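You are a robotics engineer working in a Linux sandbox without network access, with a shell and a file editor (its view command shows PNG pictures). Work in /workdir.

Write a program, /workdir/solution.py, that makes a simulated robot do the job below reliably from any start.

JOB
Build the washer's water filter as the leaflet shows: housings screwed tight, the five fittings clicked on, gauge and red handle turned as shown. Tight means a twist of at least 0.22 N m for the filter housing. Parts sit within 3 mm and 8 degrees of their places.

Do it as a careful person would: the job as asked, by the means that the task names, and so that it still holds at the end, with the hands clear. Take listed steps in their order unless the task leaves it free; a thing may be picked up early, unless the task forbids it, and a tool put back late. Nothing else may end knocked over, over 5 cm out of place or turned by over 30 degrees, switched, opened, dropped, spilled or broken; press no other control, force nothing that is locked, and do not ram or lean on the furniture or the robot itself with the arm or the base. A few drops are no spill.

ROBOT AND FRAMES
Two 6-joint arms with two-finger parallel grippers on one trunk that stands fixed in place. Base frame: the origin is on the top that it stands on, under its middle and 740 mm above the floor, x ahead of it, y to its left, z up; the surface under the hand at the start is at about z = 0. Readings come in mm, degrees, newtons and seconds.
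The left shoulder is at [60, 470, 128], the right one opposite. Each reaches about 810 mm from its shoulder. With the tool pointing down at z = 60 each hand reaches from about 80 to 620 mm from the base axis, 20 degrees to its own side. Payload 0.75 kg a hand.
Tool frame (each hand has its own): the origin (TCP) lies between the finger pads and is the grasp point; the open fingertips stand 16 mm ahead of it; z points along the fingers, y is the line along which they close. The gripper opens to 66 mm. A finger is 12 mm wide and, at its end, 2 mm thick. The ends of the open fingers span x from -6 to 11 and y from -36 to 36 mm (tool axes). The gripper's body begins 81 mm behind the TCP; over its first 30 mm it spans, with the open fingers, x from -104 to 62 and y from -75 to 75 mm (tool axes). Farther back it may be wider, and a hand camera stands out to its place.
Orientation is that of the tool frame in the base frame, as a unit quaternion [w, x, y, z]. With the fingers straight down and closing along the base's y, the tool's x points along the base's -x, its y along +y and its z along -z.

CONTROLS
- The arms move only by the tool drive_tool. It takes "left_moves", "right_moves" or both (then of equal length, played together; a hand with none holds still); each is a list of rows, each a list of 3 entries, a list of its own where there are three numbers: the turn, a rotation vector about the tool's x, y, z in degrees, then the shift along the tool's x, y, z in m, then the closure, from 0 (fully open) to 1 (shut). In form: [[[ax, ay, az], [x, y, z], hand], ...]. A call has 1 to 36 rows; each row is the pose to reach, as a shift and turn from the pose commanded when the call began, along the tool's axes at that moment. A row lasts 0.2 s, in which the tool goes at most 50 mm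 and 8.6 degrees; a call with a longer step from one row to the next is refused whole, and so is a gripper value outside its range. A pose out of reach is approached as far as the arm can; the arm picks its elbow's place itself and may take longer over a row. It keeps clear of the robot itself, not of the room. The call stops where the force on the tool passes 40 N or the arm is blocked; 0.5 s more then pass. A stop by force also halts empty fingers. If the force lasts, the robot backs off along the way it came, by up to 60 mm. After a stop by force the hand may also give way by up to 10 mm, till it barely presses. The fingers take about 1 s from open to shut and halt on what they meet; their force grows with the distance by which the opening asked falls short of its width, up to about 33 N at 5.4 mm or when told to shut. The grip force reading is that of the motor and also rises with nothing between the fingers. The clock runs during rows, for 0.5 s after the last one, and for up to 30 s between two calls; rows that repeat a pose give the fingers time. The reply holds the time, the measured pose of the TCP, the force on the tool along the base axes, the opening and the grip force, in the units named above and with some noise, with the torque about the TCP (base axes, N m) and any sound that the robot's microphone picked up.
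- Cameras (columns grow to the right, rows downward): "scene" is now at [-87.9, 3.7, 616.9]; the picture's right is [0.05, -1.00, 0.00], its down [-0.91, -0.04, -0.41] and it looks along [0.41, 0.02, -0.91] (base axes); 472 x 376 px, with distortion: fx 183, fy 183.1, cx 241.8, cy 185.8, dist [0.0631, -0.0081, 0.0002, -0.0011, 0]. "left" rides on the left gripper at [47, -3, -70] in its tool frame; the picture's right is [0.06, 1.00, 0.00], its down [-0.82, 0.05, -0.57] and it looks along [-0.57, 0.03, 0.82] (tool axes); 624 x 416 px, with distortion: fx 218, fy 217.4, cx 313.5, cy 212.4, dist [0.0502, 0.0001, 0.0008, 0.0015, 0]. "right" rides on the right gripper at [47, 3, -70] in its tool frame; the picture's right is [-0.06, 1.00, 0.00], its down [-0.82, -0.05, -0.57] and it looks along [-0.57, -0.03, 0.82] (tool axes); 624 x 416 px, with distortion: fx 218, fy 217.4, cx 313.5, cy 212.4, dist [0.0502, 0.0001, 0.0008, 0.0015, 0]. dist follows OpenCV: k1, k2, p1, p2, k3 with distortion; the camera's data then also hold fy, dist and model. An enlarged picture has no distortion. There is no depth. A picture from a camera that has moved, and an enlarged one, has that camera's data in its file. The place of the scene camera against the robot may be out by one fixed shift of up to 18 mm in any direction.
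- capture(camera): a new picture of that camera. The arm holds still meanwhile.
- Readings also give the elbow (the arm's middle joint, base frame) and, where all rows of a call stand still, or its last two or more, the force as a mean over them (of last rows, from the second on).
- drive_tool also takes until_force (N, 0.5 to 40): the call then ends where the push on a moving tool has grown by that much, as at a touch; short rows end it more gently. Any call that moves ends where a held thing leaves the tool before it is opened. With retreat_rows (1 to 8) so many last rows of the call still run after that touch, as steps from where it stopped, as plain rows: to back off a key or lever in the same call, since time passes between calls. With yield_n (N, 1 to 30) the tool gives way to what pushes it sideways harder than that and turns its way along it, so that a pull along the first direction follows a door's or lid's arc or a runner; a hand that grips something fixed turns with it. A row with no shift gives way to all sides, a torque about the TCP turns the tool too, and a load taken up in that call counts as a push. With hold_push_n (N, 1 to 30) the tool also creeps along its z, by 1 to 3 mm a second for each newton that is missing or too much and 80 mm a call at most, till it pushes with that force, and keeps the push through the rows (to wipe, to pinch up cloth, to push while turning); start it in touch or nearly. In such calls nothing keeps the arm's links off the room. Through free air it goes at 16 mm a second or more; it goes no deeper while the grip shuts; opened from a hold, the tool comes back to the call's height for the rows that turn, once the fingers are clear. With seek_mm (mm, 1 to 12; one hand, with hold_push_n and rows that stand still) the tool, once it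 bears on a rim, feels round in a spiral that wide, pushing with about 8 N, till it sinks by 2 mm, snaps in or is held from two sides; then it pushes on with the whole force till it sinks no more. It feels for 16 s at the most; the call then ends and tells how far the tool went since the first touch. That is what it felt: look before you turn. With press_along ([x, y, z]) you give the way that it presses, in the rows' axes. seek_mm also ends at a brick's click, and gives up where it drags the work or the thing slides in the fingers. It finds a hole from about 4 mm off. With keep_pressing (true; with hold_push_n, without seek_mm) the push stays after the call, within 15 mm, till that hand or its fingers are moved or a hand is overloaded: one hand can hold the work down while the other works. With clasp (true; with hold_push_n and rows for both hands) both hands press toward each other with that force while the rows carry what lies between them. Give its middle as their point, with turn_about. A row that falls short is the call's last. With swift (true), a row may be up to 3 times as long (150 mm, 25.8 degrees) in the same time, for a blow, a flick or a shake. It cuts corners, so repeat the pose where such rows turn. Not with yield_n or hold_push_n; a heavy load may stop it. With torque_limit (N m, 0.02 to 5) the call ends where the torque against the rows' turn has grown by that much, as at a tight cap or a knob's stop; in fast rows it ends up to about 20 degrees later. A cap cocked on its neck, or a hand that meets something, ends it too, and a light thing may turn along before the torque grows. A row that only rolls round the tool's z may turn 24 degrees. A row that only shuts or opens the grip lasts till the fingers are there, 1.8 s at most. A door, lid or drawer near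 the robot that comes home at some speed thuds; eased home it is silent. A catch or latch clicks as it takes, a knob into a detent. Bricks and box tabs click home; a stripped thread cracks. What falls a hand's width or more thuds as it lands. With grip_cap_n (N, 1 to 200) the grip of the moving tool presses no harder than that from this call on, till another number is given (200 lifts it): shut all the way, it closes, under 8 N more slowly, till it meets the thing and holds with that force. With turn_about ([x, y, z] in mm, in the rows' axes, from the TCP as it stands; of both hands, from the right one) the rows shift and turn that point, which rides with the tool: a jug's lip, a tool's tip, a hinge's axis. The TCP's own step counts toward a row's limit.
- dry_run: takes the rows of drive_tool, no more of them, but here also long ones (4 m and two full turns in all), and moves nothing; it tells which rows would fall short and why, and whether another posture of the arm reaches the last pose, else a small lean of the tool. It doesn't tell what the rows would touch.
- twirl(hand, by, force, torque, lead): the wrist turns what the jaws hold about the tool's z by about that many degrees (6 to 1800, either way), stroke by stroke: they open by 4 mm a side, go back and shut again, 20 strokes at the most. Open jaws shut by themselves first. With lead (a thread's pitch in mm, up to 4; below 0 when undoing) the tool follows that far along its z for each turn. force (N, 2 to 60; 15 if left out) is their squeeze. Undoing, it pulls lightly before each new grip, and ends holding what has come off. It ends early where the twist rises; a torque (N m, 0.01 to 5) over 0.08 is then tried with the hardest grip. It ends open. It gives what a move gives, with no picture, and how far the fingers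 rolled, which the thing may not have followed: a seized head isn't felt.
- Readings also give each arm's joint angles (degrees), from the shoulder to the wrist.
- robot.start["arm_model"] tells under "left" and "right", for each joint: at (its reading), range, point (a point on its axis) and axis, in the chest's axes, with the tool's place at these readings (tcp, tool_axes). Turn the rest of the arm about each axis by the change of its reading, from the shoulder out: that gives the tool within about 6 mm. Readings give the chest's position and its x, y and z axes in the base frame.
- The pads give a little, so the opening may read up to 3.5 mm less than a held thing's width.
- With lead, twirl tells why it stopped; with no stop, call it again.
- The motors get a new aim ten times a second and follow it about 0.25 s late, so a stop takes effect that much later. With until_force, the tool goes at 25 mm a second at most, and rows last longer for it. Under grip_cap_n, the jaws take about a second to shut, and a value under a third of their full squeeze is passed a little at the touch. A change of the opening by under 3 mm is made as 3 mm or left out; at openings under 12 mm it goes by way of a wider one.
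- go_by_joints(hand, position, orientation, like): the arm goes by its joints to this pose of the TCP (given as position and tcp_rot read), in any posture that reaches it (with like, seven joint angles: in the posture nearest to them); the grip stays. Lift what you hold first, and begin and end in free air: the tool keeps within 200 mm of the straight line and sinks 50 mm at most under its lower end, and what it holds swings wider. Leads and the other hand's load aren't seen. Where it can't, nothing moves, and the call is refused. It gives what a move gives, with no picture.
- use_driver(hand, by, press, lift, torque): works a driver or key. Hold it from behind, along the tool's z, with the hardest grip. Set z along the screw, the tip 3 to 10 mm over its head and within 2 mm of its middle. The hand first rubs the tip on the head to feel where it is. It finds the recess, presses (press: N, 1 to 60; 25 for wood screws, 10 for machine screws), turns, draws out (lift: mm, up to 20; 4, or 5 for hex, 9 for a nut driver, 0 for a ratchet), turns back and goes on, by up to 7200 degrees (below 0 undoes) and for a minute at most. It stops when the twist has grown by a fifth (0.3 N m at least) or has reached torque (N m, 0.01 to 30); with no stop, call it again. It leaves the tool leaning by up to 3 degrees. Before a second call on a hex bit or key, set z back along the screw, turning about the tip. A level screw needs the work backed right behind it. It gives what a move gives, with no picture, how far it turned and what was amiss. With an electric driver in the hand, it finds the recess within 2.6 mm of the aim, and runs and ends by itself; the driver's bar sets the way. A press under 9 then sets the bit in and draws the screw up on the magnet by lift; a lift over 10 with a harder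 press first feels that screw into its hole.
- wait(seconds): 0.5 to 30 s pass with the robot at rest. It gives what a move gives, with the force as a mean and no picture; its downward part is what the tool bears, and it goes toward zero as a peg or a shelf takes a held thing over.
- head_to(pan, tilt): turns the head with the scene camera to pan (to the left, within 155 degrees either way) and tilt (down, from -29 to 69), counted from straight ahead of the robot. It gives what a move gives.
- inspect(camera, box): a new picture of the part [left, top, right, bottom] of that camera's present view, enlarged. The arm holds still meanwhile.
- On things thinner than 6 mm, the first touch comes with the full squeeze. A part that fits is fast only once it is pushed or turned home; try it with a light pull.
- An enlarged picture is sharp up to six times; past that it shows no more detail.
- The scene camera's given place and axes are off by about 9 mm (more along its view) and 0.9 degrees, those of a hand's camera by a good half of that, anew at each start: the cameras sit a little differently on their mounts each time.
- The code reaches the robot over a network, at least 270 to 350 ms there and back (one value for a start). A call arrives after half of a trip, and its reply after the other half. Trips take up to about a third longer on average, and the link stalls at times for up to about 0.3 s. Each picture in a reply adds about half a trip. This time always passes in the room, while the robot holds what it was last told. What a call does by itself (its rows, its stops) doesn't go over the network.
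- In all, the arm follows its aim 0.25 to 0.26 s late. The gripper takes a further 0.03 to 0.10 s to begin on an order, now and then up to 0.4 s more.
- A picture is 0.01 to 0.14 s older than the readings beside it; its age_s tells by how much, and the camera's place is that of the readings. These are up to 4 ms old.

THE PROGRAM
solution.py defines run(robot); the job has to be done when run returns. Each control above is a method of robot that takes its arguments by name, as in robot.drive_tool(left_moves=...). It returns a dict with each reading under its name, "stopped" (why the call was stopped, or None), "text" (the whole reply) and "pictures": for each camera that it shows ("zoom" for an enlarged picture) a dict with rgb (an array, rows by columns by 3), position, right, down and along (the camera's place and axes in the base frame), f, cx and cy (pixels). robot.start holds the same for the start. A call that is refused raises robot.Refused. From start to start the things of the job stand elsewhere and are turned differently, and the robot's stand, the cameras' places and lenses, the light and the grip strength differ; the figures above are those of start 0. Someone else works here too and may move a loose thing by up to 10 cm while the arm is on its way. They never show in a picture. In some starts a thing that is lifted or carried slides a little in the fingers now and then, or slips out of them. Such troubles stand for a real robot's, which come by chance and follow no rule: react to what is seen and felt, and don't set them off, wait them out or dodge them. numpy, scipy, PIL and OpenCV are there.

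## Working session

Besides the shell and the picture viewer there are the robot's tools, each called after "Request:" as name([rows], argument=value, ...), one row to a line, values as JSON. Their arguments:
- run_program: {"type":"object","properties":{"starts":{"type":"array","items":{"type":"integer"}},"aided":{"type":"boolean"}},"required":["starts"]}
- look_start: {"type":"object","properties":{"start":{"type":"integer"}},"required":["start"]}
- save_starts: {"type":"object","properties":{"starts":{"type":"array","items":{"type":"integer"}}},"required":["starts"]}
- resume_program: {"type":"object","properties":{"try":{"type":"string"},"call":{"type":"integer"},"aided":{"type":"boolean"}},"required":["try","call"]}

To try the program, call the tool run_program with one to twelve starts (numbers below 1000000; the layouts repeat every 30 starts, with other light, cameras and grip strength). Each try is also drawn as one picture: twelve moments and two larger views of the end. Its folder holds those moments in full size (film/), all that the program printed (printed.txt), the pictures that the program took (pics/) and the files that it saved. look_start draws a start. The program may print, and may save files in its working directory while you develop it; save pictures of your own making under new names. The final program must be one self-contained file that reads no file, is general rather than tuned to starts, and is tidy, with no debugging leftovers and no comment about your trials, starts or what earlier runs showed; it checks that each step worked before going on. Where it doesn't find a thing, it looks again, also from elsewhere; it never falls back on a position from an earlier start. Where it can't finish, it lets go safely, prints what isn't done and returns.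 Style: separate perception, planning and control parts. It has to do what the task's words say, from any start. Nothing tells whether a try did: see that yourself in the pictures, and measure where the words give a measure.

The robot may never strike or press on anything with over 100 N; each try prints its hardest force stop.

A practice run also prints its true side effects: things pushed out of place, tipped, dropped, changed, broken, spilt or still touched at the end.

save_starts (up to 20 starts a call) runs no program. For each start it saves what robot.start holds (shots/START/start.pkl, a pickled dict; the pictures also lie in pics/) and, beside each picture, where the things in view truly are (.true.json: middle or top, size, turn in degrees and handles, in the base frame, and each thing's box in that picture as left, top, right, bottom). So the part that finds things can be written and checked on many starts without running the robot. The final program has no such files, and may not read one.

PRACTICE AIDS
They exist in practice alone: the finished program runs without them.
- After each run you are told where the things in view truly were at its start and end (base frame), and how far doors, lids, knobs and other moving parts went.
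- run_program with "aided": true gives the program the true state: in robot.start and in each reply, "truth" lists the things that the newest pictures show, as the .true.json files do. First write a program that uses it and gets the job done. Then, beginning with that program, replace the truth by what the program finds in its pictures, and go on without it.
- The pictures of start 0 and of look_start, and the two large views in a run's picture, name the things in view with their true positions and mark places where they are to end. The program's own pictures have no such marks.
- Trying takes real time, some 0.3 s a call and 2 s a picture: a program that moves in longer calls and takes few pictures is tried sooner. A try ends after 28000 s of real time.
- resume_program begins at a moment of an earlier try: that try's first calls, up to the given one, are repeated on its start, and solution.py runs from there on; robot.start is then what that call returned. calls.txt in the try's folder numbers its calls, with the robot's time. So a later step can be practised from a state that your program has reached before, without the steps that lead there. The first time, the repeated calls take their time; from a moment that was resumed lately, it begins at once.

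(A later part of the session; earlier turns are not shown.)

View /workdir/runs/017_start0/film.png

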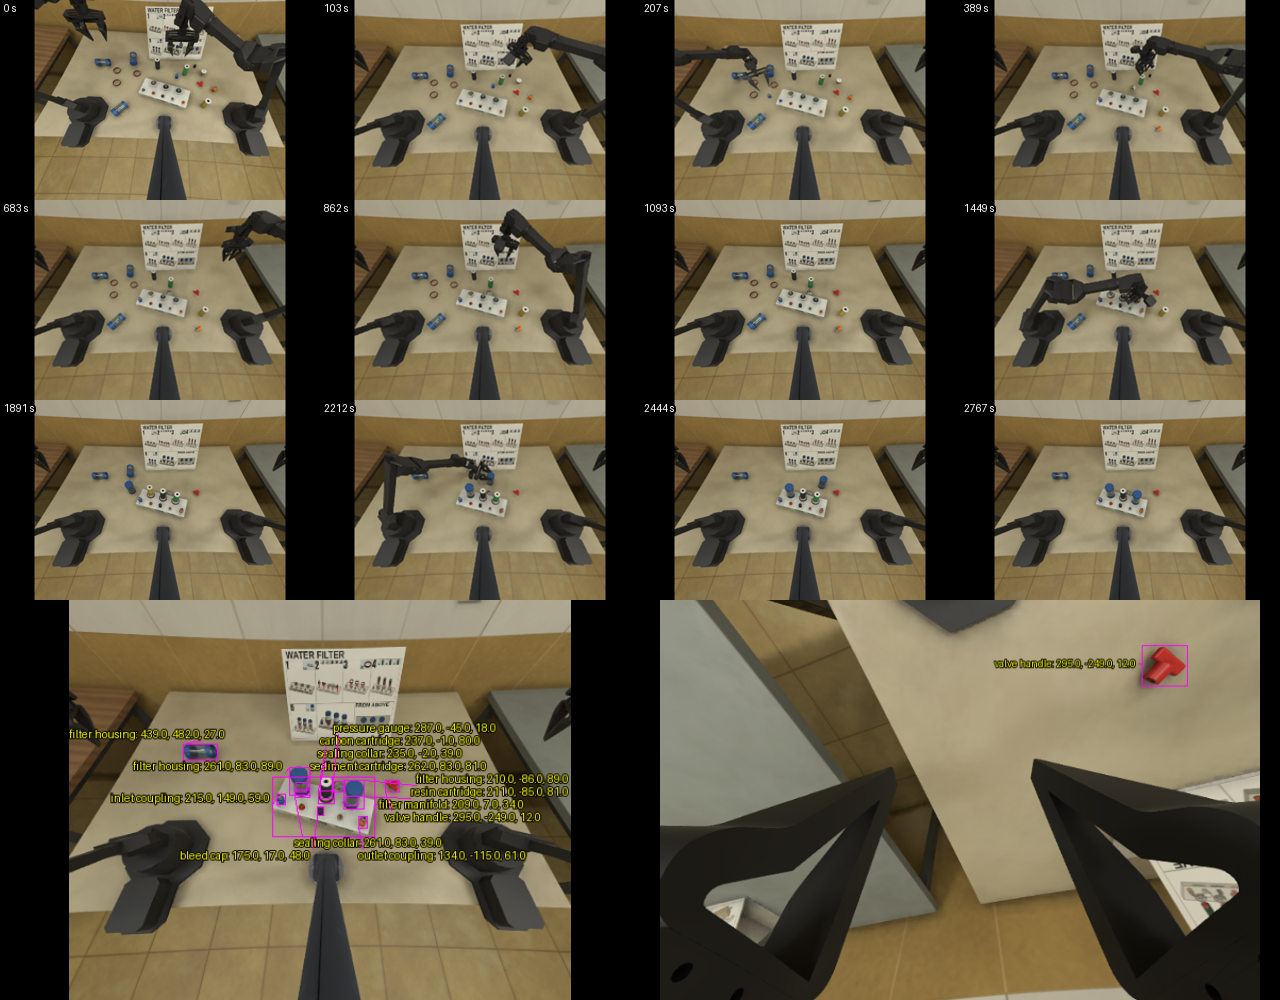

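```bash
cd /workdir; grep -v -E "settle|turned|found" runs/017_start0/log.txt | awk '$1>329' | cut -c1-170 | head -270
```

```text
 389 TROUBLE neither hand can take the pressure gauge
 401     manifold scene 0.83 418 px 12 [-0.   -0.17 -0.01 -0.04  0.01 -0.  ]
 401 == pressure gauge (66.0, -36.0) attempt 1
 410     manifold scene 0.84 422 px 12 [-0.01 -0.06 -0.06 -0.03  0.    0.  ]
 470 TROUBLE neither hand can take the pressure gauge
 482     manifold scene 0.84 425 px 12 [-0.   -0.08 -0.06 -0.03  0.01  0.  ]
 482 == pressure gauge (66.0, -36.0) attempt 2
 491     manifold scene 0.84 423 px 12 [-0.01 -0.08 -0.02 -0.02  0.01  0.01]
 551 TROUBLE neither hand can take the pressure gauge
 564     manifold scene 0.84 422 px 12 [-0.   -0.04 -0.02 -0.02  0.01 -0.  ]
 564 == outlet coupling (138.0, -36.0) attempt 0
 564  move outlet coupling right lean -42 cost 11.6 -> upright
 567     part [(662, 0.63, 0.6)] [-0.63  2.14  3.06  0.21  0.03  0.  ] err [2.5 2.  1. ] tilt 90/90
 570     part [(334, 0.45, 0.64)] [ 0.01 -0.17 -0.16 -0.11  0.12 -0.  ] err [2.6 1.8 0.8] tilt 90/90
 570     searched 334 0.45 0.64 [ 0.01 -0.17 -0.16 -0.11  0.12 -0.  ] err [2.6 1.8 0.8] tilt 90/90
 573   gripped F [-2.2, 4.9, 8.8] Tz -0.01 w 23.7 33.0
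 575     held 0.57 103 [ 0.02 -0.41 -1.74 -0.4  -0.13 -0.04] g [-6.23 -0.01 18.44]
 575   put down at [  30. -270.    0.] upright
 579     held 0.69 121 [ 0.02 -0.79  0.02 -0.26  0.03  0.01] g [-5.63 -0.04 18.94]
 585     lowered 1.0 [-0.66 -0.26  1.5 ] F [0.0, 2.1, 4.0] Tz -0.02 w 23.4 33.5
 586     lowered -1.0 [-0.85 -0.26  0.09] F [-1.8, 3.6, 7.6] Tz -0.04 w 23.4 32.3
 587     lowered -3.0 [-0.86 -0.35  0.1 ] F [-1.4, 2.3, 16.2] Tz -0.04 w 23.4 32.5
 591     part [(300, 0.59, 0.73)] [ 0.47 -0.51  0.74 -0.08  0.02 -0.  ] err [2.9 1.6 0.6] tilt 0/0
 591  move outlet coupling right lean 0 cost 4.1 -> None
 593     part [(338, 0.5, 0.8)] [-0.67 -0.23 -1.39  0.07  0.05 -0.02] err [ 2.5  1.  -0.7] tilt 0/0
 596     part [(274, 0.36, 0.65)] [-0.37  0.69 -0.25  0.09  0.04 -0.03] err [ 1.8  1.4 -1. ] tilt 0/0
 596     searched 273 0.36 0.66 [ -0.34   0.66  -0.15   0.09   0.   -29.98] err [ 1.9  1.4 -0.9] tilt 0/0
 597  move outlet coupling right lean 0 cost 4.1 -> None
 599     part [(349, 0.52, 0.8)] [ 0.77 -0.13 -0.18 -0.01  0.06  0.01] err [ 2.6  1.3 -1.1] tilt 0/0
 602     part [(258, 0.34, 0.62)] [-0.81  0.42  0.02  0.1   0.08 -0.05] err [ 1.9  1.6 -1.1] tilt 0/0
 602     searched 261 0.34 0.62 [-0.7   0.35  0.44 -0.04 -0.15 -0.01] err [ 1.9  1.6 -0.6] tilt 0/0
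 602 TROUBLE the outlet coupling is not where it was
 616     manifold scene 0.84 422 px 12 [-0.   -0.05 -0.02 -0.02  0.    0.02]
 616 == outlet coupling (138.0, -36.0) attempt 1
 616  move outlet coupling right lean 0 cost 4.1 -> None
 619     part [(343, 0.51, 0.82)] [-1.16  2.38 -0.38  0.04  0.06  0.01] err [ 2.4  1.3 -1.1] tilt 0/0
 622     part [(279, 0.37, 0.66)] [-0.52  0.27  0.2   0.04  0.12  0.01] err [ 1.9  1.5 -0.9] tilt 0/0
 622     searched 279 0.37 0.66 [-0.52  0.27  0.2   0.04  0.12  0.01] err [ 1.9  1.5 -0.9] tilt 0/0
 626   gripped F [-0.1, 2.6, 10.8] Tz 0.0 w 23.4 32.9
 628     held 0.46 79 [-0.77  0.41 -0.12  0.15  0.27 -0.  ] g [ 2.17 -0.03 20.45]
 630     manifold right 0.74 160 px 8 [-0.64 -0.3   0.62 -0.07  0.15  0.09]
 630     held 0.43 73 [ 0.97 -0.65 -0.53 -0.4  -0.19  0.  ] g [ 3.33  0.05 20.98]
 630     miss [ 0.38  0.03 19.45 -0.13  0.17 -0.15]
 637     manifold right 0.8 193 px 4 [-0.29 -0.42  0.48 -0.07  0.11  0.05]
 637     held 0.38 66 [-0.02  0.    0.03 -0.    0.04 -0.  ] g [ 3.31  0.06 20.95]
 637     miss [-1.34  0.06 -0.64  0.15 -0.14 -0.03]
 643     manifold right 0.77 191 px 3 [-0.06 -0.04 -0.05 -0.06  0.02  0.02]
 643     held 0.47 75 [ 0.57 -0.52 -2.74 -2.2  -2.97 -0.06] g [ 4.07  0.23 23.68]
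 643     miss [ 1.09  0.34 -2.81 -2.22 -3.13  0.09]
 649     push 0.0 height 51.8 off [-0.3   0.24] F [0.4, 2.4, 6.2] Tz -0.05 w 23.4 33.1
 650     push 0.0 height 48.8 off [-0.51  0.43] F [-0.2, 2.2, 5.2] Tz -0.04 w 23.4 33.1
 651     push 0.0 height 46.3 off [-0.93 -0.27] F [-0.3, -0.2, 8.2] Tz 0.0 w 23.4 33.0
 652     push 0.0 height 44.6 off [-0.93 -0.18] F [-1.2, -4.3, 9.2] Tz -0.03 w 23.4 32.9
 653     push 0.0 height 42.0 off [-0.94  0.01] F [0.2, -2.5, 12.8] Tz 0.04 w 23.4 32.8
 654     push 0.0 height 41.6 off [-0.94  0.01] F [-0.7, -3.5, 14.6] Tz -0.01 w 23.4 33.2
 655     push 4.0 height 40.7 off [-1.15 -0.09] F [0.5, -1.5, 16.8] Tz 0.02 w 23.4 33.3
 656     push 8.0 height 39.6 off [-0.86 -0.1 ] F [-0.3, 2.8, 22.0] Tz 0.0 w 23.4 33.1
 657     push 8.0 height 39.6 off [-0.95 -0.1 ] F [0.0, -2.2, 20.9] Tz 0.0 w 23.4 33.1
 658     push 12.0 height 39.4 off [-0.95 -0.09] F [1.4, 4.6, 23.6] Tz 0.03 w 23.4 33.6
 659     push 16.0 height 39.2 off [-0.95 -0.09] F [1.5, 6.0, 26.0] Tz 0.0 w 23.4 33.0
 660     push 20.0 height 37.6 off [-0.96 -0.  ] F [0.9, 9.2, 26.2] Tz 0.01 w 23.4 33.0
 664     manifold right 0.8 230 px 7 [-0.26  0.01  0.27 -0.11  0.08  0.04]
 664     seated 0.65 94 [-0.05  0.01 -0.71  0.55  0.39 -0.  ] TRUE xy [1.6 0.2] z [39.0, 83.0] yaw 166 tilt 4 mani [209.0, 7.0] -107.0
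 664 == collar (-88.0, 28.0) attempt 0
 664  move collar left lean 0 cost 5.8 -> None
 668     part [(-355, -0.43, 0.06)] [  3.48 -16.8   -0.45   0.     0.01   0.01] err [18.9 46.8 -0.3] tilt 0/0
 668     searched 366 0.61 0.71 [-10.09 -64.49  -0.85  -0.18   0.27   0.01] err [ 5.3 -0.9 -1. ] tilt 0/0
 668  move collar left lean 0 cost 5.9 -> None
 670     part [(498, 0.61, 0.69)] [-0.41 -3.44  0.1   0.09  0.03  0.01] err [ 5.9 -1.3 -0.9] tilt 0/0
 673     part [(508, 0.64, 0.7)] [-0.11 -0.04  0.06  0.04 -0.07 -0.02] err [ 5.8 -1.4 -0.8] tilt 0/0
 680   gripped F [0.5, -0.7, 6.8] Tz -0.02 w 3.1 32.6
 682     held 0.94 197 [-0.99  1.19 -0.2  -0.31  0.19 -0.13] g [  3.75 -24.9   19.77]
 684     manifold left 0.69 139 px 5 [-0.39 -0.07 -0.79  0.11  0.02 -0.03]
 684     held 0.92 191 [ 0.03 -0.06 -0.03 -0.09  0.09  0.01] g [  3.69 -24.93  19.8 ]
 684     miss [-3.19 -0.07 18.13  0.06  0.55 -0.2 ]
 690     manifold left 0.67 110 px 3 [ 0.27 -0.2  -0.12 -0.08 -0.09 -0.11]
 690     held 0.9 184 [ 0.   -0.03 -0.08 -0.13  0.15  0.  ] g [  3.67 -24.94  19.89]
 690     miss [ 0.08  0.48 -0.05 -0.01 -0.09 -0.02]
 691     collar height 53.8 off [ 0.5  -0.08] F [0.4, -2.0, 6.6] Tz -0.06 w 3.1 32.5
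 695     manifold left 0.63 149 px 7 [ 0.04  0.47 -0.58  0.1   0.03  0.12]
 695     seated 0.87 143 [-0.12  0.12 12.94  9.54  5.98  0.02] TRUE xy [ 0.1 -0.5] z [40.0, 61.0] yaw -143 tilt 12 mani [209.0, 7.0] -107.0
 700     push 0.0 height 48.6 off [ 0.32 -0.35] F [1.6, -2.1, 4.8] Tz 0.04 w 48.1 0.0
 701     push 0.0 height 47.6 off [ 0.32 -0.36] F [2.7, -2.9, 12.4] Tz 0.0 w 48.1 0.0
 702     push 0.0 height 47.4 off [ 0.22 -0.26] F [1.6, -3.9, 15.5] Tz 0.02 w 48.1 0.0
 703     push 4.0 height 47.2 off [ 0.11 -0.26] F [-0.7, 2.3, 12.7] Tz -0.02 w 48.1 0.0
 704     push 8.0 height 46.8 off [ 0.01 -0.07] F [0.5, 0.6, 16.7] Tz 0.04 w 48.1 0.1
 708     manifold left 0.79 204 px 7 [ 0.01 -0.13 -0.19  0.06  0.03 -0.07]
 708     seated 0.8 139 [-0.25  0.2  11.37  5.89  6.86  0.  ] TRUE xy [ 0.1 -0.5] z [39.0, 59.0] yaw -143 tilt 10 mani [209.0, 7.0] -107.0
 716     push 0.0 height 48.6 off [-1.09 -0.31] F [1.8, -1.8, 4.3] Tz -0.06 w 48.1 0.1
 717     push 0.0 height 45.2 off [-1.29  0.08] F [2.0, -1.3, 8.4] Tz -0.06 w 48.1 0.0
 718     push 0.0 height 44.8 off [-1.29  0.18] F [-0.4, 1.5, 9.3] Tz -0.03 w 48.1 0.0
 719     push 4.0 height 37.6 off [-1.69  0.68] F [1.9, -1.3, 3.7] Tz 0.0 w 48.1 0.1
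 720     push 4.0 height 35.1 off [-1.7   0.56] F [1.1, -2.1, 18.8] Tz 0.1 w 48.1 0.1
 721     push 4.0 height 35.1 off [-1.7   0.45] F [0.7, -0.7, 18.9] Tz 0.13 w 48.1 0.1
 722     push 8.0 height 35.1 off [-1.6   0.45] F [-1.7, 1.2, 21.7] Tz 0.14 w 48.1 0.0
 726     manifold left 0.88 233 px 7 [-0.23  0.24 -0.26  0.06  0.03 -0.01]
 726     seated 0.87 108 [-0.54  0.25  1.26  1.84  2.38  0.  ] TRUE xy [-0.8 -0.8] z [34.0, 43.0] yaw -143 tilt 0 mani [209.0, 7.0] -107.0
 726 == collar (0.0, 28.0) attempt 0
 726  move collar left lean 0 cost 5.9 -> None
 728     part [(678, 0.75, 0.67)] [-2.97  1.44 -0.51  0.05  0.05  0.09] err [ 5.2 -0.2 -0.6] tilt 0/0
 731     part [(659, 0.79, 0.72)] [-0.12 -0.13 -0.12  0.   -0.09 -0.08] err [ 5.1 -0.3 -0.7] tilt 0/0
 738   gripped F [-0.5, 0.0, 6.6] Tz -0.01 w 3.4 33.3
 740     held 0.82 162 [-0.31 -0.43  0.02  0.9  -0.48  0.03] g [ 3.59 24.49 18.12]
 742     manifold left 0.9 186 px 4 [ 0.85  0.59  0.68  0.12 -0.2  -0.13]
 742     held 0.74 148 [-0.   -0.05  0.2   0.11  0.32 -0.01] g [ 3.56 24.44 17.93]
 742     miss [-1.66 -0.85 18.57 -0.13  0.51  0.05]
 749     manifold left 0.73 146 px 3 [ 0.33  0.33  0.34  0.21 -0.12  0.01]
 749     held 0.68 135 [ 0.01  0.03 -0.    0.5  -0.06  0.  ] g [ 3.56 24.47 17.93]
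 749     miss [-1.35 -1.4   0.09  0.53  0.2  -0.09]
 755     manifold left 0.81 158 px 2 [ 0.22  0.25  0.39  0.14 -0.11  0.01]
 755     held 0.74 147 [-0.01  0.01  0.05 -0.08  0.2  -0.  ] g [ 3.58 24.47 17.88]
 755     miss [-0.89 -0.6   2.93  0.25  0.33 -0.09]
 757     collar height 53.3 off [-0.35  0.56] F [-0.8, 3.1, 9.4] Tz 0.01 w 3.4 32.8
 761     manifold left 0.9 237 px 6 [ 0.28  0.42 -0.16  0.   -0.13  0.  ]
 761     seated 0.8 96 [-0.45 -0.52  1.   -0.07  0.87 -0.  ] TRUE xy [ 0.  -0.8] z [34.0, 43.0] yaw -73 tilt 0 mani [209.0, 7.0] -107.0
 761 == collar (88.0, 28.0) attempt 0
 761  move collar left lean 0 cost 6.5 -> None
 763     part [(614, 0.67, 0.7)] [-3.65  1.98 -0.81  0.02  0.1   0.11] err [ 5.8 -0.2 -0.5] tilt 0/0
 766     part [(594, 0.71, 0.75)] [-0.06 -0.35  0.13  0.06 -0.    0.06] err [ 5.7 -0.6 -0.4] tilt 0/0
 773   gripped F [-3.4, 0.1, 1.9] Tz -0.02 w 3.1 33.4
 775     held 0.79 156 [-0.43 -0.41 -0.2   0.82 -0.17  0.04] g [ 3.67 24.49 19.11]
 778     manifold left 0.87 140 px 4 [ 0.35 -0.43  0.8   0.04 -0.07  0.08]
 778     held 0.78 149 [-0.07 -0.03  0.09 -0.01  0.21  0.  ] g [ 3.73 24.44 19.01]
 778     miss [ 0.07  0.15 18.7  -0.04 -0.15 -0.22]
 785     manifold left 0.77 116 px 3 [ 0.18 -0.48  0.54 -0.08 -0.1   0.01]
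 785     held 0.79 152 [-0.06  0.03  0.04  0.21  0.27  0.  ] g [ 3.8  24.45 18.97]
 785     miss [ 0.26  1.5  -2.36  0.29  0.59  0.16]
 791     manifold left 0.83 123 px 3 [ 0.2  -0.1   0.27 -0.11 -0.09 -0.05]
 791     held 0.76 146 [-0.01  0.04 -0.08  0.47 -0.03  0.01] g [ 3.82 24.48 19.05]
 791     miss [-1.71  0.71 -1.15  0.21  0.01  0.23]
 797     collar height 51.8 off [0.49 1.27] F [-2.7, 13.6, 2.3] Tz 0.01 w 3.1 33.1
 801     manifold left 0.89 179 px 7 [ 0.06 -0.13  0.3  -0.08 -0.05  0.02]
 801     seated 0.65 80 [-0.73  0.27  1.25 -1.75 -0.33 -0.  ] TRUE xy [-0.6  0.8] z [34.0, 43.0] yaw -177 tilt 0 mani [209.0, 7.0] -107.0
 801 == sediment cartridge (-88.0, 28.0) attempt 0
 801  move sediment cartridge right lean 20 cost 6.2 -> upright
 805     part [(1932, 0.66, 0.78)] [-0.55  1.17  1.42  0.51  0.14  0.97] err [ 2.8 -1.   0.3] tilt 0/0
 808     part [(1472, 0.47, 0.7)] [-0.45  0.41 -0.33  0.13  0.06  0.3 ] err [ 2.4 -0.7  0. ] tilt 0/0
 813   gripped F [-1.6, -0.2, 9.7] Tz 0.02 w 33.5 32.8
 815     held 0.63 165 [-0.62 -0.01  0.45  0.17  0.4  -0.12] g [27.79  0.68 74.22]
 815   put down at [ 90. 120.   0.] upright
 818     held 0.64 172 [ 0.25  0.62  0.02  0.37 -0.15  0.02] g [27.16  0.6  74.43]
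 821     lowered 1.0 [-0.69  0.47  0.99] F [0.2, -1.4, 6.3] Tz -0.02 w 33.5 32.5
 822     lowered -1.0 [-0.29  1.18  0.98] F [0.1, 6.3, 9.5] Tz 0.01 w 33.5 32.5
 823     lowered -3.0 [-0.29  1.67  0.87] F [0.1, -2.1, 7.9] Tz -0.02 w 33.5 33.3
 827     part [(2157, 0.74, 0.71)] [ 1.48 -1.3   0.22  0.74 -0.44 -0.  ] err [ 6.2 -0.8  0.2] tilt 0/0
 827  move sediment cartridge left lean 0 cost 2.6 -> None
 832     part [(1670, 0.76, 0.72)] [-1.08 -2.44  0.08 -0.92  0.05 -1.56] err [ 5.2 -2.5  0.3] tilt 0/0
 835     part [(1664, 0.63, 0.57)] [-1.05 -0.67  0.2  -0.44  0.28 -0.96] err [ 4.3 -2.8  0.5] tilt 0/0
 841   gripped F [-0.1, -1.8, 8.5] Tz 0.0 w 34.1 33.2
 843     held 0.77 185 [ 0.24  1.49 -0.02  0.2  -0.42  0.01] g [ 4.97  0.24 79.99]
 845     manifold left 0.82 132 px 3 [-0.87  0.29 -0.47  0.08  0.01  0.1 ]
 845     held 0.71 143 [-0.08 -0.04  0.09 -0.04  0.01  0.01] g [ 4.93  0.16 79.9 ]
 845     miss [ 0.24 -0.4  18.01  0.    0.36 -0.15]
 852     manifold left 0.84 125 px 2 [-0.43  0.25 -0.42  0.09 -0.02  0.03]
 852     held 0.73 144 [-0.01 -0.02  0.04 -0.03 -0.01  0.  ] g [ 4.91  0.15 79.87]
 852     miss [ 1.23  0.48 -0.01 -0.12 -0.39 -0.15]
 858     manifold left 0.84 126 px 2 [-0.24  0.13 -0.33  0.07 -0.02  0.03]
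 858     held 0.74 144 [-0.    0.03  0.02  0.01 -0.    0.  ] g [ 4.93  0.15 79.85]
 858     miss [-1.48 -0.05  0.34  0.07 -0.02 -0.3 ]
 863     push 0.0 height 69.3 off [0.14 0.46] F [0.8, -2.8, 5.2] Tz 0.01 w 34.1 32.8
 864     push 0.0 height 65.5 off [-0.26  1.26] F [1.1, -2.4, 5.1] Tz -0.01 w 33.8 33.0
 865     push 0.0 height 62.4 off [ 0.33 -0.04] F [0.0, -1.9, 4.7] Tz 0.01 w 33.8 33.2
 866     push 0.0 height 58.6 off [-0.07  0.25] F [0.1, -1.5, 4.4] Tz -0.02 w 33.8 32.5
 867     push 0.0 height 55.1 off [0.33 0.16] F [0.8, -2.3, 4.1] Tz -0.02 w 33.8 32.6
 868     push 0.0 height 52.0 off [ 0.53 -0.05] F [0.0, -2.6, 5.2] Tz 0.03 w 33.8 33.1
 869     push 0.0 height 50.1 off [ 0.83 -0.45] F [2.3, -3.2, 10.9] Tz 0.02 w 33.8 33.3
 870     push 0.0 height 48.5 off [ 0.72 -0.96] F [1.9, -3.6, 10.4] Tz 0.01 w 33.8 33.2
 871     push 0.0 height 47.1 off [ 0.92 -0.66] F [2.2, -4.0, 10.4] Tz 0.01 w 33.8 33.5
 872     push 0.0 height 46.4 off [ 0.82 -0.46] F [0.9, -3.6, 10.7] Tz 0.0 w 33.8 33.0
 873     push 4.0 height 44.1 off [ 0.62 -0.17] F [0.9, -1.7, 9.2] Tz 0.06 w 33.8 33.1
 874     push 4.0 height 43.6 off [ 0.63 -0.06] F [1.5, -3.9, 12.6] Tz 0.02 w 33.8 33.3
 875     push 8.0 height 40.1 off [0.62 0.44] F [2.6, -4.5, 12.2] Tz -0.01 w 33.8 33.1
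 876     push 8.0 height 36.5 off [0.62 0.44] F [2.4, -3.5, 12.3] Tz 0.0 w 33.8 32.9
 877     push 8.0 height 34.7 off [0.52 0.33] F [1.9, -3.6, 18.9] Tz -0.02 w 33.8 33.3
 881     manifold left 0.87 142 px 5 [-0.2   0.12 -0.27  0.07 -0.02  0.06]
 881     seated 0.76 94 [ 0.02 -0.11 -0.06  0.84  0.73  0.  ] TRUE xy [-0.2  0.5] z [34.0, 127.0] yaw -140 tilt 2 mani [209.0, 7.0] -107.0
 881 == carbon cartridge (0.0, 28.0) attempt 0
 881  move carbon cartridge left lean 0 cost 3.3 -> None
 883     part [(1826, 0.82, 0.94)] [-4.52  2.    0.94 -0.27  0.68 -0.71] err [ 4.9 -1.1 -0.8] tilt 0/0
 886     part [(2084, 0.78, 0.85)] [-0.35 -0.3   0.15 -0.13  0.06 -0.37] err [ 4.6 -1.3 -0.7] tilt 0/0
 890   gripped F [9.5, -10.0, 12.5] Tz 0.03 w 33.5 32.9
 892     held 0.82 188 [-0.69  0.53 -0.35  0.2  -0.05  0.  ] g [ 4.18 -0.59 80.46]
 894     manifold left 0.94 134 px 2 [-0.1   0.35 -0.17  0.08  0.03 -0.02]
 894     held 0.78 149 [-0.05  0.06  0.05  0.03  0.02  0.  ] g [ 4.26 -0.59 80.41]
 894     miss [ 0.27 -1.02 17.79 -0.29  0.08  0.08]
 901     manifold left 0.92 136 px 2 [-0.08  0.32 -0.08  0.06 -0.   -0.  ]
 901     held 0.76 141 [-0.12  0.14 -0.04  0.09  0.08  0.  ] g [ 4.45 -0.57 80.45]
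 901     miss [ 1.55 -0.22 -0.23 -0.09 -0.01 -0.12]
 907     manifold left 0.94 139 px 2 [ 0.01  0.04 -0.25  0.05  0.01  0.01]
 907     held 0.76 140 [-0.04  0.02 -0.03  0.02  0.03  0.  ] g [ 4.49 -0.59 80.48]
 907     miss [ 0.88  0.52  0.14  0.02 -0.02 -0.23]
 913     push 0.0 height 65.9 off [1.04 0.5 ] F [1.5, -6.0, 5.2] Tz 0.01 w 33.3 33.0
 914     push 0.0 height 61.5 off [0.55 0.79] F [-0.1, -4.8, 4.3] Tz 0.03 w 33.3 32.7
 915     push 0.0 height 56.9 off [0.75 1.18] F [1.9, -4.9, 4.4] Tz 0.08 w 33.3 33.2
 916     push 0.0 height 54.4 off [0.65 0.47] F [-0.2, -3.2, 4.5] Tz 0.0 w 33.3 33.0
 917     push 0.0 height 51.7 off [0.75 0.87] F [1.3, -3.9, 4.6] Tz -0.01 w 33.3 33.3
 918     push 0.0 height 49.9 off [0.95 0.46] F [2.3, -9.6, 11.7] Tz -0.01 w 33.3 33.2
 919     push 0.0 height 48.8 off [0.75 0.36] F [3.1, -9.3, 12.2] Tz -0.01 w 33.3 32.9
 920     push 0.0 height 48.2 off [1.04 0.25] F [3.3, -8.1, 12.4] Tz 0.03 w 33.3 32.7
 921     push 4.0 height 45.5 off [0.64 0.35] F [1.1, -6.7, 11.3] Tz 0.01 w 33.3 32.9
 922     push 4.0 height 43.2 off [0.64 0.54] F [2.4, -7.7, 12.5] Tz 0.01 w 33.3 32.9
 923     push 4.0 height 41.3 off [0.95 0.54] F [2.3, -9.6, 12.7] Tz 0.01 w 33.3 33.3
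 924     push 4.0 height 38.5 off [0.75 0.73] F [4.7, -9.3, 12.2] Tz 0.02 w 33.3 32.6
 925     push 4.0 height 37.2 off [0.65 0.82] F [2.9, -7.2, 12.4] Tz 0.0 w 33.3 32.2
 926     push 4.0 height 35.3 off [0.65 1.02] F [3.8, -11.6, 12.6] Tz 0.02 w 33.3 32.9
 927     push 4.0 height 35.2 off [0.65 1.12] F [3.3, -10.3, 12.2] Tz 0.03 w 33.3 32.9
 928     push 8.0 height 34.3 off [0.55 1.22] F [0.6, -3.9, 12.8] Tz 0.02 w 33.3 32.8
 932     manifold left 0.94 162 px 5 [ 0.29  0.04  0.03  0.08  0.05 -0.02]
 932     seated 0.78 91 [ 0.22  0.56 -0.13 -0.47  0.38 -0.  ] TRUE xy [-1.5  0.8] z [34.0, 127.0] yaw 57 tilt 1 mani [209.0, 7.0] -107.0
 932 == resin cartridge (88.0, 28.0) attempt 0
 932  move resin cartridge right lean 0 cost 2.7 -> None
 937     part [(1784, 0.79, 0.91)] [-3.55  0.12  0.72  0.34  0.76  1.4 ] err [ 4.  -3.4 -0.6] tilt 0/0
 940     part [(2039, 0.79, 0.8)] [-0.22  0.34 -0.25  0.08  0.18  0.34] err [ 3.9 -3.1 -0.9] tilt 0/0
 947   gripped F [4.8, 8.1, 11.8] Tz -0.01 w 34.3 32.7
 948    !! drive_tool stopped in row 6 (right hand): the held thing left the tool; the commanded pose is now the measured one None
 948 TROUBLE stopped in row 6 (right hand): the held thing left the tool; the commanded pose is now the measured one
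 963     manifold scene 0.83 319 px 11 [ 0.11 -0.5   0.02  0.01 -0.01 -0.24]
 963 == resin cartridge (88.0, 28.0) attempt 1
 963  move resin cartridge right lean 0 cost 2.7 -> None
 966     part [(1780, 0.79, 0.9)] [-3.69 -1.02  0.52  0.2   0.85  0.82] err [ 3.4 -3.6 -1. ] tilt 0/0
 969     part [(1983, 0.78, 0.81)] [-0.11  0.27 -0.12  0.02  0.16  0.13] err [ 3.4 -3.3 -1.1] tilt 0/0
 973   gripped F [4.1, 7.2, 9.4] Tz -0.03 w 34.1 32.7
 975     held 0.8 191 [ 0.02  0.03 -0.51 -0.19  0.05 -0.  ] g [ 3.29  0.06 78.79]
 977     manifold right 0.94 108 px 5 [ 0.59  0.56 -0.22  0.05  0.05  0.13]
 977     held 0.7 160 [-0.44 -0.51 -0.14 -0.34  0.31 -0.  ] g [ 3.95  0.19 78.92]
 977     miss [-0.13 -0.99 17.03 -0.26  0.41 -0.21]
 984     manifold right 0.94 110 px 3 [-0.2  -0.5  -0.07  0.01  0.07  0.05]
 984     held 0.71 167 [-0.19 -0.06 -0.02 -0.04  0.14 -0.  ] g [ 4.1   0.32 78.94]
 984     miss [ 1.46  1.2   0.03  0.09 -0.15  0.15]
 990     manifold right 0.93 111 px 2 [-0.29 -0.   -0.07  0.01  0.08  0.01]
 990     held 0.73 170 [ 0.03 -0.05  0.05 -0.02 -0.03  0.  ] g [ 4.14  0.27 78.89]
 990     miss [-0.69 -0.63 -0.07 -0.09 -0.12 -0.39]
 996     push 0.0 height 70.4 off [-0.4  0.4] F [0.5, 1.7, 4.7] Tz 0.02 w 34.1 32.7
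 997     push 0.0 height 66.7 off [-0.12 -0.11] F [-0.4, 2.1, 4.5] Tz -0.04 w 34.1 32.7
 998     push 0.0 height 62.9 off [ 0.37 -0.03] F [-1.0, 3.2, 3.5] Tz 0.0 w 34.1 33.3
 999     push 0.0 height 59.4 off [ 0.36 -0.03] F [-0.5, 1.2, 4.0] Tz -0.01 w 34.1 33.3
1000     push 0.0 height 56.0 off [ 0.55 -0.04] F [-1.5, 1.6, 4.6] Tz 0.0 w 34.1 32.9
1001     push 0.0 height 51.8 off [0.34 0.15] F [-1.1, 1.7, 4.4] Tz 0.0 w 34.1 32.7
1002     push 0.0 height 49.5 off [0.43 0.14] F [0.6, 3.9, 10.3] Tz 0.03 w 34.1 33.1
1003     push 0.0 height 48.6 off [0.43 0.54] F [-0.1, 3.8, 10.1] Tz 0.01 w 34.1 33.1
1004     push 4.0 height 46.3 off [0.52 0.54] F [0.8, 1.4, 11.4] Tz 0.03 w 34.1 32.9
1005     push 4.0 height 43.7 off [0.51 0.53] F [0.4, 2.1, 11.1] Tz 0.04 w 34.1 32.9
1006     push 4.0 height 41.7 off [0.2  0.33] F [0.1, 3.0, 13.3] Tz -0.04 w 34.1 33.0
1007     push 4.0 height 39.7 off [0.49 0.12] F [0.2, 4.3, 13.0] Tz -0.01 w 34.1 32.8
1008     push 4.0 height 37.5 off [0.38 0.22] F [0.9, 5.2, 10.8] Tz -0.01 w 34.1 33.2
1009     push 4.0 height 36.0 off [0.27 0.02] F [-1.5, 2.1, 13.5] Tz 0.01 w 34.1 32.7
1010     push 4.0 height 35.6 off [0.27 0.02] F [-0.2, 2.1, 12.1] Tz 0.01 w 34.1 33.1
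1011     push 8.0 height 33.8 off [ 0.17 -0.19] F [-1.0, 0.7, 14.7] Tz 0.01 w 34.1 33.5
1015     manifold right 0.9 171 px 5 [-0.05  0.13 -0.01  0.01  0.07 -0.13]
1015     seated 0.72 89 [ 0.7  -0.37  0.09  0.19  0.11  0.  ] TRUE xy [-0.6  0.8] z [34.0, 126.0] yaw 176 tilt 0 mani [209.0, 7.0] -107.0
1015 == housing (-88.0, 28.0) attempt 0
1015  move housing left lean -65 cost 13.2 -> upright
1019     part [(4406, 0.7, 0.75), (3875, 0.62, 0.4)] [ 4.06  1.59  0.11 -0.13 -0.11  0.  ] err [ 3.6 -4.   1.7] tilt 90/90
1022     part [(3850, 0.67, 0.79)] [ 0.35  0.08  0.33 -0.01 -0.16  0.  ] err [ 3.2 -3.9  1.8] tilt 90/90
1029   gripped F [-1.7, -2.7, 4.4] Tz 0.02 w 52.0 32.7
1031     held 0.74 167 [ 0.63 -0.6   0.47 -0.05 -0.23  0.06] g [-63.19  -0.55  49.24]
1031   put down at [330. 240.   0.] upright
1035     held 0.72 162 [-0.89 -3.14  0.13 -2.06  0.61  0.02] g [-61.69  -0.47  52.14]
1041     lowered 1.0 [-0.57 -0.72 -0.31] F [2.3, 1.3, 3.8] Tz -0.22 w 52.0 32.7
1042     lowered -1.0 [-1.27 -0.81 -0.71] F [3.3, 0.0, 4.8] Tz -0.21 w 52.0 33.1
1043     lowered -3.0 [-1.28 -1.01 -0.82] F [0.1, 1.7, 10.0] Tz -0.05 w 52.0 32.9
1047     part [(1027, 0.25, 0.61), (777, 0.19, 0.41)] [ -3.92 -11.22  -2.17   0.51   0.33   0.01] err [ 4.5  0.8 -2.2] tilt 0/0
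1047     searched 1028 0.25 0.62 [ -3.81 -11.25  -2.14   0.54   0.12  30.01] err [ 4.5  0.8 -2.1] tilt 0/0
1047 TROUBLE the housing is not where it was
1060     manifold scene 0.8 253 px 11 [-0.48 -0.39  0.04  0.03 -0.01  0.03]
1060 == housing (-88.0, 28.0) attempt 1
1060  move housing left lean 0 cost 3.6 -> None
1062     part [(3607, 0.82, 0.87), (2146, 0.47, 0.49)] [-2.    0.2  -0.03  0.09  0.2   0.18] err [ 5.7 -1.4 -0.8] tilt 0/0
1065     part [(4003, 0.82, 0.81)] [-0.2  -0.26  0.49 -0.06  0.04 -0.02] err [ 5.5 -1.6 -0.3] tilt 0/0
1071   gripped F [-0.6, 1.5, 3.9] Tz 0.02 w 52.8 33.3
```

```bash
cd /workdir; grep -v -E "settle|found" runs/017_start0/log.txt | awk '$1>1071' | cut -c1-150 | awk '/turned/{n++; if(n%4 && $3<1000) next} {print}' | head -150; tail -3 runs/017_start0/log.txt
```

```text
1073     held 0.8 160 [-0.56  0.2   0.19 -0.11 -0.2  -0.01] g [ 2.82 -0.49 84.45]
1075     manifold left 0.82 106 px 4 [-0.98  0.89 -0.6   0.12  0.05  0.25]
1075     held 0.71 143 [-0.15  0.3   0.05  0.22  0.09  0.  ] g [ 3.14 -0.38 84.4 ]
1075     miss [-1.62  0.25  6.52  0.2   0.18 -0.24]
1079     manifold left 0.8 104 px 2 [-0.32  0.34 -0.6   0.09  0.04  0.11]
1079     held 0.69 138 [-0.02  0.03 -0.    0.02  0.02 -0.  ] g [ 3.17 -0.38 84.4 ]
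1079     miss [ 0.37  0.42  0.26  0.19  0.05 -0.09]
1083     manifold left 0.81 104 px 2 [-0.59  0.32 -0.6   0.08  0.06  0.08]
1083     held 0.7 141 [ 0.    0.1  -0.01  0.06  0.   -0.  ] g [ 3.24 -0.3  84.41]
1083     miss [-0.6  -0.28 -0.36 -0.07  0.26  0.01]
1090     manifold left 0.77 76 px 2 [ 0.07 -0.18 -0.43  0.07 -0.05  0.03]
1090     held 0.64 129 [-0.05 -0.02  0.02 -0.01  0.03  0.  ] g [ 3.26 -0.35 84.39]
1090     miss [-0.74  0.28  6.08  0.29  0.33  0.01]
1097     manifold left 0.78 72 px 2 [ 0.3   0.04 -0.26  0.1  -0.06  0.03]
1097     held 0.64 129 [-0.04  0.01  0.    0.02  0.03  0.  ] g [ 3.3  -0.37 84.38]
1097     miss [-0.75  0.72 -1.38 -0.03  0.02 -0.07]
1103     manifold left 0.77 74 px 1 [ 0.11  0.   -0.47  0.07 -0.04  0.02]
1103     held 0.6 120 [-0.04  0.13  0.02  0.08  0.02 -0.  ] g [ 3.42 -0.31 84.36]
1103     miss [-0.43  0.57  1.15  0.14 -0.02 -0.  ]
1109     push 0.0 height 55.9 off [ 1.29 -0.01] F [1.0, -2.3, 4.5] Tz 0.05 w 52.8 32.7
1110     push 0.0 height 52.5 off [0.69 0.99] F [0.9, -1.8, 3.8] Tz 0.01 w 52.8 33.0
1111     push 0.0 height 51.6 off [0.38 0.78] F [0.2, -3.2, 14.5] Tz 0.05 w 52.8 32.7
1112     push 4.0 height 51.4 off [-0.12  0.89] F [0.1, -5.4, 16.5] Tz 0.01 w 52.8 32.9
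1118     manifold left 0.79 81 px 5 [-0.33 -0.27  0.15  0.2  -0.01 -0.14]
1129     turned 120.0 lag -0.2 off [ 1.04 -0.24  0.93] F [4.2, -10.1, 17.6] Tz 0.08 w 52.8 33.1
1133     turned 240.0 lag -0.0 off [-0.17 -0.14  0.55] F [2.9, -8.2, 16.3] Tz 0.06 w 52.8 32.6
1143     manifold left 0.8 81 px 5 [-0.14 -0.09  0.03  0.17 -0.01 -0.01]
1152     turned 340.0 lag 0.5 off [ 0.57  0.41 -0.64] F [3.5, -6.9, 19.5] Tz 0.04 w 52.8 32.6
1156     turned 460.0 lag 0.6 off [ 0.56 -0.29 -0.39] F [2.2, -5.4, 15.5] Tz 0.08 w 52.8 33.1
1160     turned 580.0 lag 0.3 off [-0.04  0.11 -0.48] F [-0.4, -2.3, 13.9] Tz 0.09 w 52.8 33.1
1169     manifold left 0.82 78 px 5 [-0.3   0.02  0.02  0.21  0.01 -0.09]
1179     turned 680.0 lag -0.4 off [ 1.09  0.33 -1.74] F [1.0, -3.9, 10.9] Tz 0.04 w 52.0 33.1
1183     turned 800.0 lag 0.2 off [ 0.57 -0.78 -1.8 ] F [2.7, -6.2, 12.9] Tz 0.08 w 52.0 32.9
1187     turned 920.0 lag -0.0 off [-0.13  0.12 -1.88] F [0.7, -6.1, 15.7] Tz -0.01 w 52.0 32.9
1195     manifold left 0.83 82 px 5 [-0.02  0.39  0.1   0.2   0.03  0.07]
1206     turned 998.0 lag 0.1 off [ 0.37 -0.08  0.29] F [1.1, -4.1, 14.0] Tz 0.06 w 52.5 32.9
1207     turned 1006.0 lag 0.3 off [ 0.37 -0.07  0.23] F [0.4, -3.1, 14.3] Tz 0.06 w 52.5 32.4
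1208     turned 1014.0 lag 0.1 off [ 0.37 -0.18  0.19] F [1.3, -2.8, 13.5] Tz 0.09 w 52.5 33.1
1209     turned 1022.0 lag 0.0 off [ 0.37 -0.17  0.24] F [-0.7, -0.8, 11.9] Tz 0.07 w 52.5 33.1
1210     turned 1030.0 lag -0.1 off [ 0.37 -0.17  0.2 ] F [2.2, -8.0, 16.5] Tz 0.04 w 52.5 32.7
1211     turned 1038.0 lag 0.1 off [ 0.27 -0.27  0.16] F [2.7, -7.3, 16.2] Tz 0.04 w 52.5 32.6
1212     turned 1046.0 lag 0.0 off [ 0.27 -0.27  0.11] F [2.1, -8.0, 16.4] Tz 0.04 w 52.5 33.0
1213     turned 1054.0 lag -0.1 off [ 0.37 -0.07 -0.03] F [2.6, -7.4, 16.7] Tz 0.08 w 52.5 32.6
1214     turned 1062.0 lag 0.2 off [ 0.27 -0.08  0.03] F [2.3, -8.3, 17.0] Tz 0.07 w 52.5 32.3
1215     turned 1070.0 lag -0.2 off [ 0.27 -0.07 -0.02] F [1.3, -7.6, 15.0] Tz 0.05 w 52.5 33.2
1216     turned 1078.0 lag -0.1 off [ 0.27 -0.07  0.04] F [2.2, -7.6, 16.2] Tz 0.06 w 52.5 32.0
1217     turned 1086.0 lag 1.5 off [ 0.27 -0.08 -0.04] F [1.4, -8.3, 16.6] Tz 0.53 w 52.5 32.6
1221     manifold left 0.8 87 px 6 [ 0.19  0.57 -0.64  0.08 -0.02  0.22]
1221     seated 0.72 127 [-0.39  0.34  0.37  0.36  0.37 -0.  ] TRUE xy [-0.8 -0.8] z [43.0, 136.0] yaw 129 tilt 0 mani [209.0, 7.0] -107.0
1221 == housing (0.0, 28.0) attempt 0
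1221  move housing left lean -65 cost 9.8 -> upright
1223     part [(4743, 0.73, 0.67), (3704, 0.57, 0.41)] [-0.35 -0.58  3.46 -0.25  0.04 -0.  ] err [ 5.5 -2.1  0. ] tilt 90/90
1226     part [(4073, 0.71, 0.78)] [ 0.53 -0.17  0.02 -0.   -0.05  0.  ] err [ 5.5 -2.5 -0.1] tilt 90/90
1233   gripped F [1.0, 0.2, 4.8] Tz 0.08 w 52.0 33.0
1235     held 0.8 178 [ 0.34 -0.18 -0.39  0.02 -0.08 -0.03] g [-67.8   -0.71  39.79]
1235   put down at [390. -60.   0.] upright
1239     held 0.71 157 [-0.59 -0.4  -0.04 -0.3   0.42  0.07] g [-67.61  -0.23  40.29]
1245     lowered 1.0 [-0.92 -1.13  1.57] F [0.8, 1.4, 2.0] Tz -0.21 w 52.0 32.8
1246     lowered -1.0 [-1.03 -1.03  0.07] F [0.1, 1.0, 2.9] Tz -0.29 w 52.0 33.0
1247     lowered -3.0 [-1.03 -1.22 -0.44] F [0.6, 0.0, 4.8] Tz -0.28 w 52.0 33.2
1251     part [(2005, 0.45, 0.61), (1140, 0.25, 0.35)] [-0.69  1.53 -2.14  0.38  0.14  0.01] err [ 2.5 -0.8 -2.1] tilt 0/0
1251  move housing right lean 0 cost 4.0 -> None
1256     part [(3210, 0.73, 0.7), (1830, 0.41, 0.43)] [ 0.79 -3.5   0.27 -0.37  0.05  0.32] err [ 3.3 -4.  -1.9] tilt 0/0
1259     part [(3532, 0.75, 0.73)] [ 0.01  0.21  0.78 -0.13 -0.03  0.11] err [ 3.3 -3.7 -1.1] tilt 0/0
1266   gripped F [-9.3, -12.7, 0.5] Tz 0.0 w 52.8 32.8
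1268     held 0.8 165 [-0.22 -0.64  0.22 -0.48  0.08  0.  ] g [ 1.02 -0.71 83.73]
1270     manifold right 0.84 87 px 3 [ 1.68  0.87 -0.1   0.04 -0.14 -0.28]
1270     held 0.65 132 [ 0.16  0.55 -0.14  0.32 -0.05  0.  ] g [ 0.52 -0.43 83.87]
1270     miss [-0.85  2.79  7.36  0.72 -0.2   0.5 ]
1277     manifold right 0.83 88 px 2 [ 0.96  0.41 -0.17  0.02 -0.11 -0.19]
1277     held 0.66 135 [-0.04  0.21 -0.    0.14  0.05  0.  ] g [ 0.4  -0.26 83.87]
1277     miss [0.5  0.41 2.77 0.32 0.12 0.02]
1283     manifold right 0.84 79 px 2 [ 0.7   0.08 -0.14  0.   -0.09 -0.1 ]
1283     held 0.74 83 [12.48  9.88  0.46  7.83 -9.53 -0.42] g [-15.41  -2.01  83.24]
1283     miss [12.11 10.06  0.88  7.94 -9.69 -0.57]
1283 TROUBLE a pose is out of reach
1283   put down at [ 360. -150.    0.] upright
1286     held 0.87 178 [-12.11 -10.42   3.17  -8.27   9.45   0.56] g [ 0.82 -0.75 83.73]
1289     lowered 1.0 [-0.11 -0.06  1.72] F [2.5, 2.9, 3.9] Tz 0.0 w 52.8 32.7
1290     lowered -1.0 [-0.22  0.03 -0.89] F [-0.2, -0.9, 5.6] Tz -0.02 w 52.8 33.1
1291     lowered -3.0 [-0.02  0.23 -0.89] F [0.7, -0.1, 10.1] Tz -0.09 w 52.8 32.7
1295     part [(3289, 0.75, 0.73), (1915, 0.43, 0.46)] [-0.5  -0.54 -1.27  0.02  0.23  0.  ] err [ 1.7 -3.4 -1.3] tilt 0/0
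1306     manifold scene 0.8 225 px 11 [-0.38 -0.43 -0.06 -0.   -0.02 -0.02]
1306 == housing (0.0, 28.0) attempt 1
1306  move housing right lean 0 cost 3.8 -> None
1309     part [(3286, 0.75, 0.76), (1865, 0.41, 0.47)] [-3.15  0.24 -0.48 -0.08  0.54  0.07] err [ 1.4 -3.1 -1.1] tilt 0/0
1312     part [(3536, 0.75, 0.77)] [-0.26 -0.01  0.4  -0.06  0.08  0.06] err [ 1.2 -3.  -0.7] tilt 0/0
1319   gripped F [1.9, 2.6, 9.1] Tz -0.09 w 52.8 32.5
1321     held 0.86 178 [ 0.19  0.13 -0.02 -0.11 -0.02  0.  ] g [ 1.48 -0.16 85.35]
1323     manifold right 0.86 71 px 4 [ 0.66  0.3  -0.3   0.05 -0.12 -0.03]
1323     held 0.74 84 [12.59  9.32  0.38  7.26 -9.65 -0.25] g [-13.99  -2.53  84.87]
1323     miss [10.82  8.07  9.39  7.59 -9.82 -0.24]
1323 TROUBLE a pose is out of reach
1323   put down at [360. -60.   0.] upright
1326     held 0.78 160 [-11.67  -9.48   2.78  -7.42   9.19   0.57] g [ 1.19 -0.82 85.39]
1331     lowered 1.0 [0.19 0.34 1.16] F [3.4, 2.7, 4.0] Tz 0.02 w 52.8 32.8
1332     lowered -1.0 [ 0.19  0.53 -0.45] F [2.8, 3.5, 9.2] Tz -0.04 w 52.8 32.7
1333     lowered -3.0 [ 0.39  0.73 -0.45] F [6.3, 8.2, 15.1] Tz -0.04 w 52.8 33.5
1337     part [(3125, 0.72, 0.71), (1763, 0.4, 0.44)] [-0.34 -0.31 -1.44 -0.01  0.01  0.  ] err [ 2.1 -3.4 -1.4] tilt 0/0
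1348     manifold scene 0.79 222 px 11 [-0.45 -0.3  -0.05  0.   -0.    0.05]
1348 == housing (0.0, 28.0) attempt 2
1348  move housing right lean 0 cost 3.9 -> None
1351     part [(3262, 0.76, 0.65), (1872, 0.42, 0.39)] [-2.06  0.22 -0.83  0.07 -0.02  0.1 ] err [ 2.3 -3.  -1.6] tilt 0/0
1354     part [(3527, 0.74, 0.65)] [-0.06  0.04  0.72 -0.08  0.2  -0.07] err [ 2.4 -2.9 -0.9] tilt 0/0
1359   gripped F [0.9, 3.7, 6.8] Tz -0.03 w 52.8 32.5
1361     held 0.79 163 [-1.09 -0.48  0.47 -0.23  0.73 -0.  ] g [ 5.14  1.12 83.79]
1363     manifold right 0.88 78 px 4 [ 0.7   0.46 -0.07 -0.04 -0.05 -0.17]
1363     held 0.75 86 [ 7.33 13.9   0.45 10.73 -5.77  0.13] g [-10.57   1.67  83.55]
1363     miss [ 6.51 15.55  7.72 11.06 -5.86  0.2 ]
1363 TROUBLE a pose is out of reach
1363   put down at [ 360. -150.    0.] upright
1366     held 0.84 175 [ -7.59 -13.21   2.8  -10.42   6.02  -0.16] g [ 4.92  1.64 83.82]
1372     lowered 1.0 [0.18 0.12 2.09] F [1.5, 2.2, 4.4] Tz -0.01 w 52.8 33.0
1373     lowered -1.0 [0.28 0.42 0.28] F [2.0, 0.7, 3.6] Tz 0.02 w 52.8 33.4
1374     lowered -3.0 [ 0.37  0.72 -0.63] F [2.9, 2.6, 11.8] Tz 0.07 w 52.8 32.9
1378     part [(3424, 0.77, 0.75), (1943, 0.42, 0.45)] [ 0.61 -0.6  -1.18 -0.12  0.33  0.  ] err [ 2.3 -3.  -1.2] tilt 0/0
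1389     manifold scene 0.8 225 px 11 [-0.58 -0.4  -0.04 -0.    0.01  0.08]
1389 == housing (88.0, 28.0) attempt 0
1389  move housing right lean 0 cost 3.6 -> None
1392     part [(3315, 0.76, 0.77), (1937, 0.43, 0.46)] [-3.32  0.16 -0.64 -0.16  0.49 -0.1 ] err [ 1.8 -3.1 -1.4] tilt 0/0
1395     part [(3506, 0.75, 0.82)] [ 0.04  0.32  0.69 -0.02  0.1  -0.03] err [ 1.9 -2.8 -0.7] tilt 0/0
1400   gripped F [-3.3, -2.8, 3.7] Tz -0.04 w 52.8 33.6
1402     held 0.83 170 [-0.01 -0.34  0.17 -0.22 -0.08  0.  ] g [ 3.27 -0.48 85.31]
1404     manifold right 0.88 76 px 4 [ 0.54  0.68 -0.02  0.07  0.02 -0.14]
1404     held 0.76 83 [11.77 10.19  0.4   7.91 -9.08 -0.18] g [-12.25  -1.69  84.97]
1404     miss [12.02  9.83  9.93  8.32 -9.44  0.11]
1411     manifold right 0.84 66 px 2 [-0.31  0.46 -0.26  0.06  0.01 -0.07]
1411     held 0.79 162 [-11.6   -9.85   2.77  -7.77   9.13   0.4 ] g [ 3.15 -0.29 85.38]
1411     miss [-12.31 -11.82   0.13  -7.71   9.06   0.6 ]
1418     manifold right 0.92 80 px 2 [ 0.25  0.11  0.03  0.02  0.05 -0.08]
1418     held 0.77 87 [11.79 10.    0.41  7.76 -9.13 -0.16] g [-12.26  -1.59  85.01]
1418     miss [12.64 11.41 -0.87  7.55 -9.02 -0.16]
1426     manifold right 0.81 83 px 2 [-0.54 -0.25 -0.13  0.03  0.1   0.03]
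1426     held 0.75 96 [-5.19 -3.49  9.73 -0.85  2.17  0.2 ] g [-4.28 -0.15 76.77]
1426     miss [-5.13 -4.1  16.87 -0.88  2.29  0.68]
1433     manifold right 0.87 98 px 2 [-0.34 -0.18 -0.08  0.01  0.1   0.01]
1433     held 0.72 93 [0.03 0.16 0.11 0.1  0.01 0.01] g [-4.4  -0.07 76.63]
1433     miss [-0.26  0.95  0.47  0.12 -0.05 -0.06]
1439     manifold right 0.87 96 px 2 [-0.54 -0.31  0.08 -0.01  0.13  0.01]
1439     held 0.73 93 [-0.11  0.13  0.02  0.08  0.07  0.01] g [-4.4   0.11 76.61]
1439     miss [-1.09  0.7  -0.61  0.12  0.14 -0.32]
1445     push 0.0 height 56.8 off [-0.11  0.13] F [-1.1, -3.5, 3.4] Tz 0.01 w 52.5 32.0
1446     push 0.0 height 56.1 off [0.39 1.13] F [4.9, 7.2, 12.2] Tz 0.07 w 52.5 32.2
1447     push 4.0 height 55.5 off [1.19 2.72] F [7.6, 13.7, 20.5] Tz -0.01 w 52.5 32.0
1449     manifold right 0.87 99 px 1 [-0.23 -0.17  0.04 -0.01  0.07  0.  ]
1449     held 0.82 135 [-0.68 -0.79  0.11 -1.16  1.35  0.55] g [-3.36  0.02 76.68]
1449     miss [-0.65 -1.28  2.66 -1.17  1.21  0.51]
1455     manifold right 0.87 102 px 1 [ 0.01 -0.08  0.09  0.01  0.03  0.02]
1455     held 0.75 123 [-0.02  0.    0.01 -0.    0.02  0.  ] g [-3.34  0.04 76.67]
1455     miss [ 0.15  0.43  0.15  0.14 -0.22  0.28]
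1571     manifold right 0.89 123 px 5 [ 0.87  0.29  0.19  0.03  0.11 -0.07]
1571     seated 0.6 110 [ 0.02  0.11  0.37 -0.16  0.53  0.  ] TRUE xy [0.6 0.1] z [43.0, 135.0] yaw -149 tilt 0 mani [209.0, 7.0] -107.0
1573 real s 2558
```

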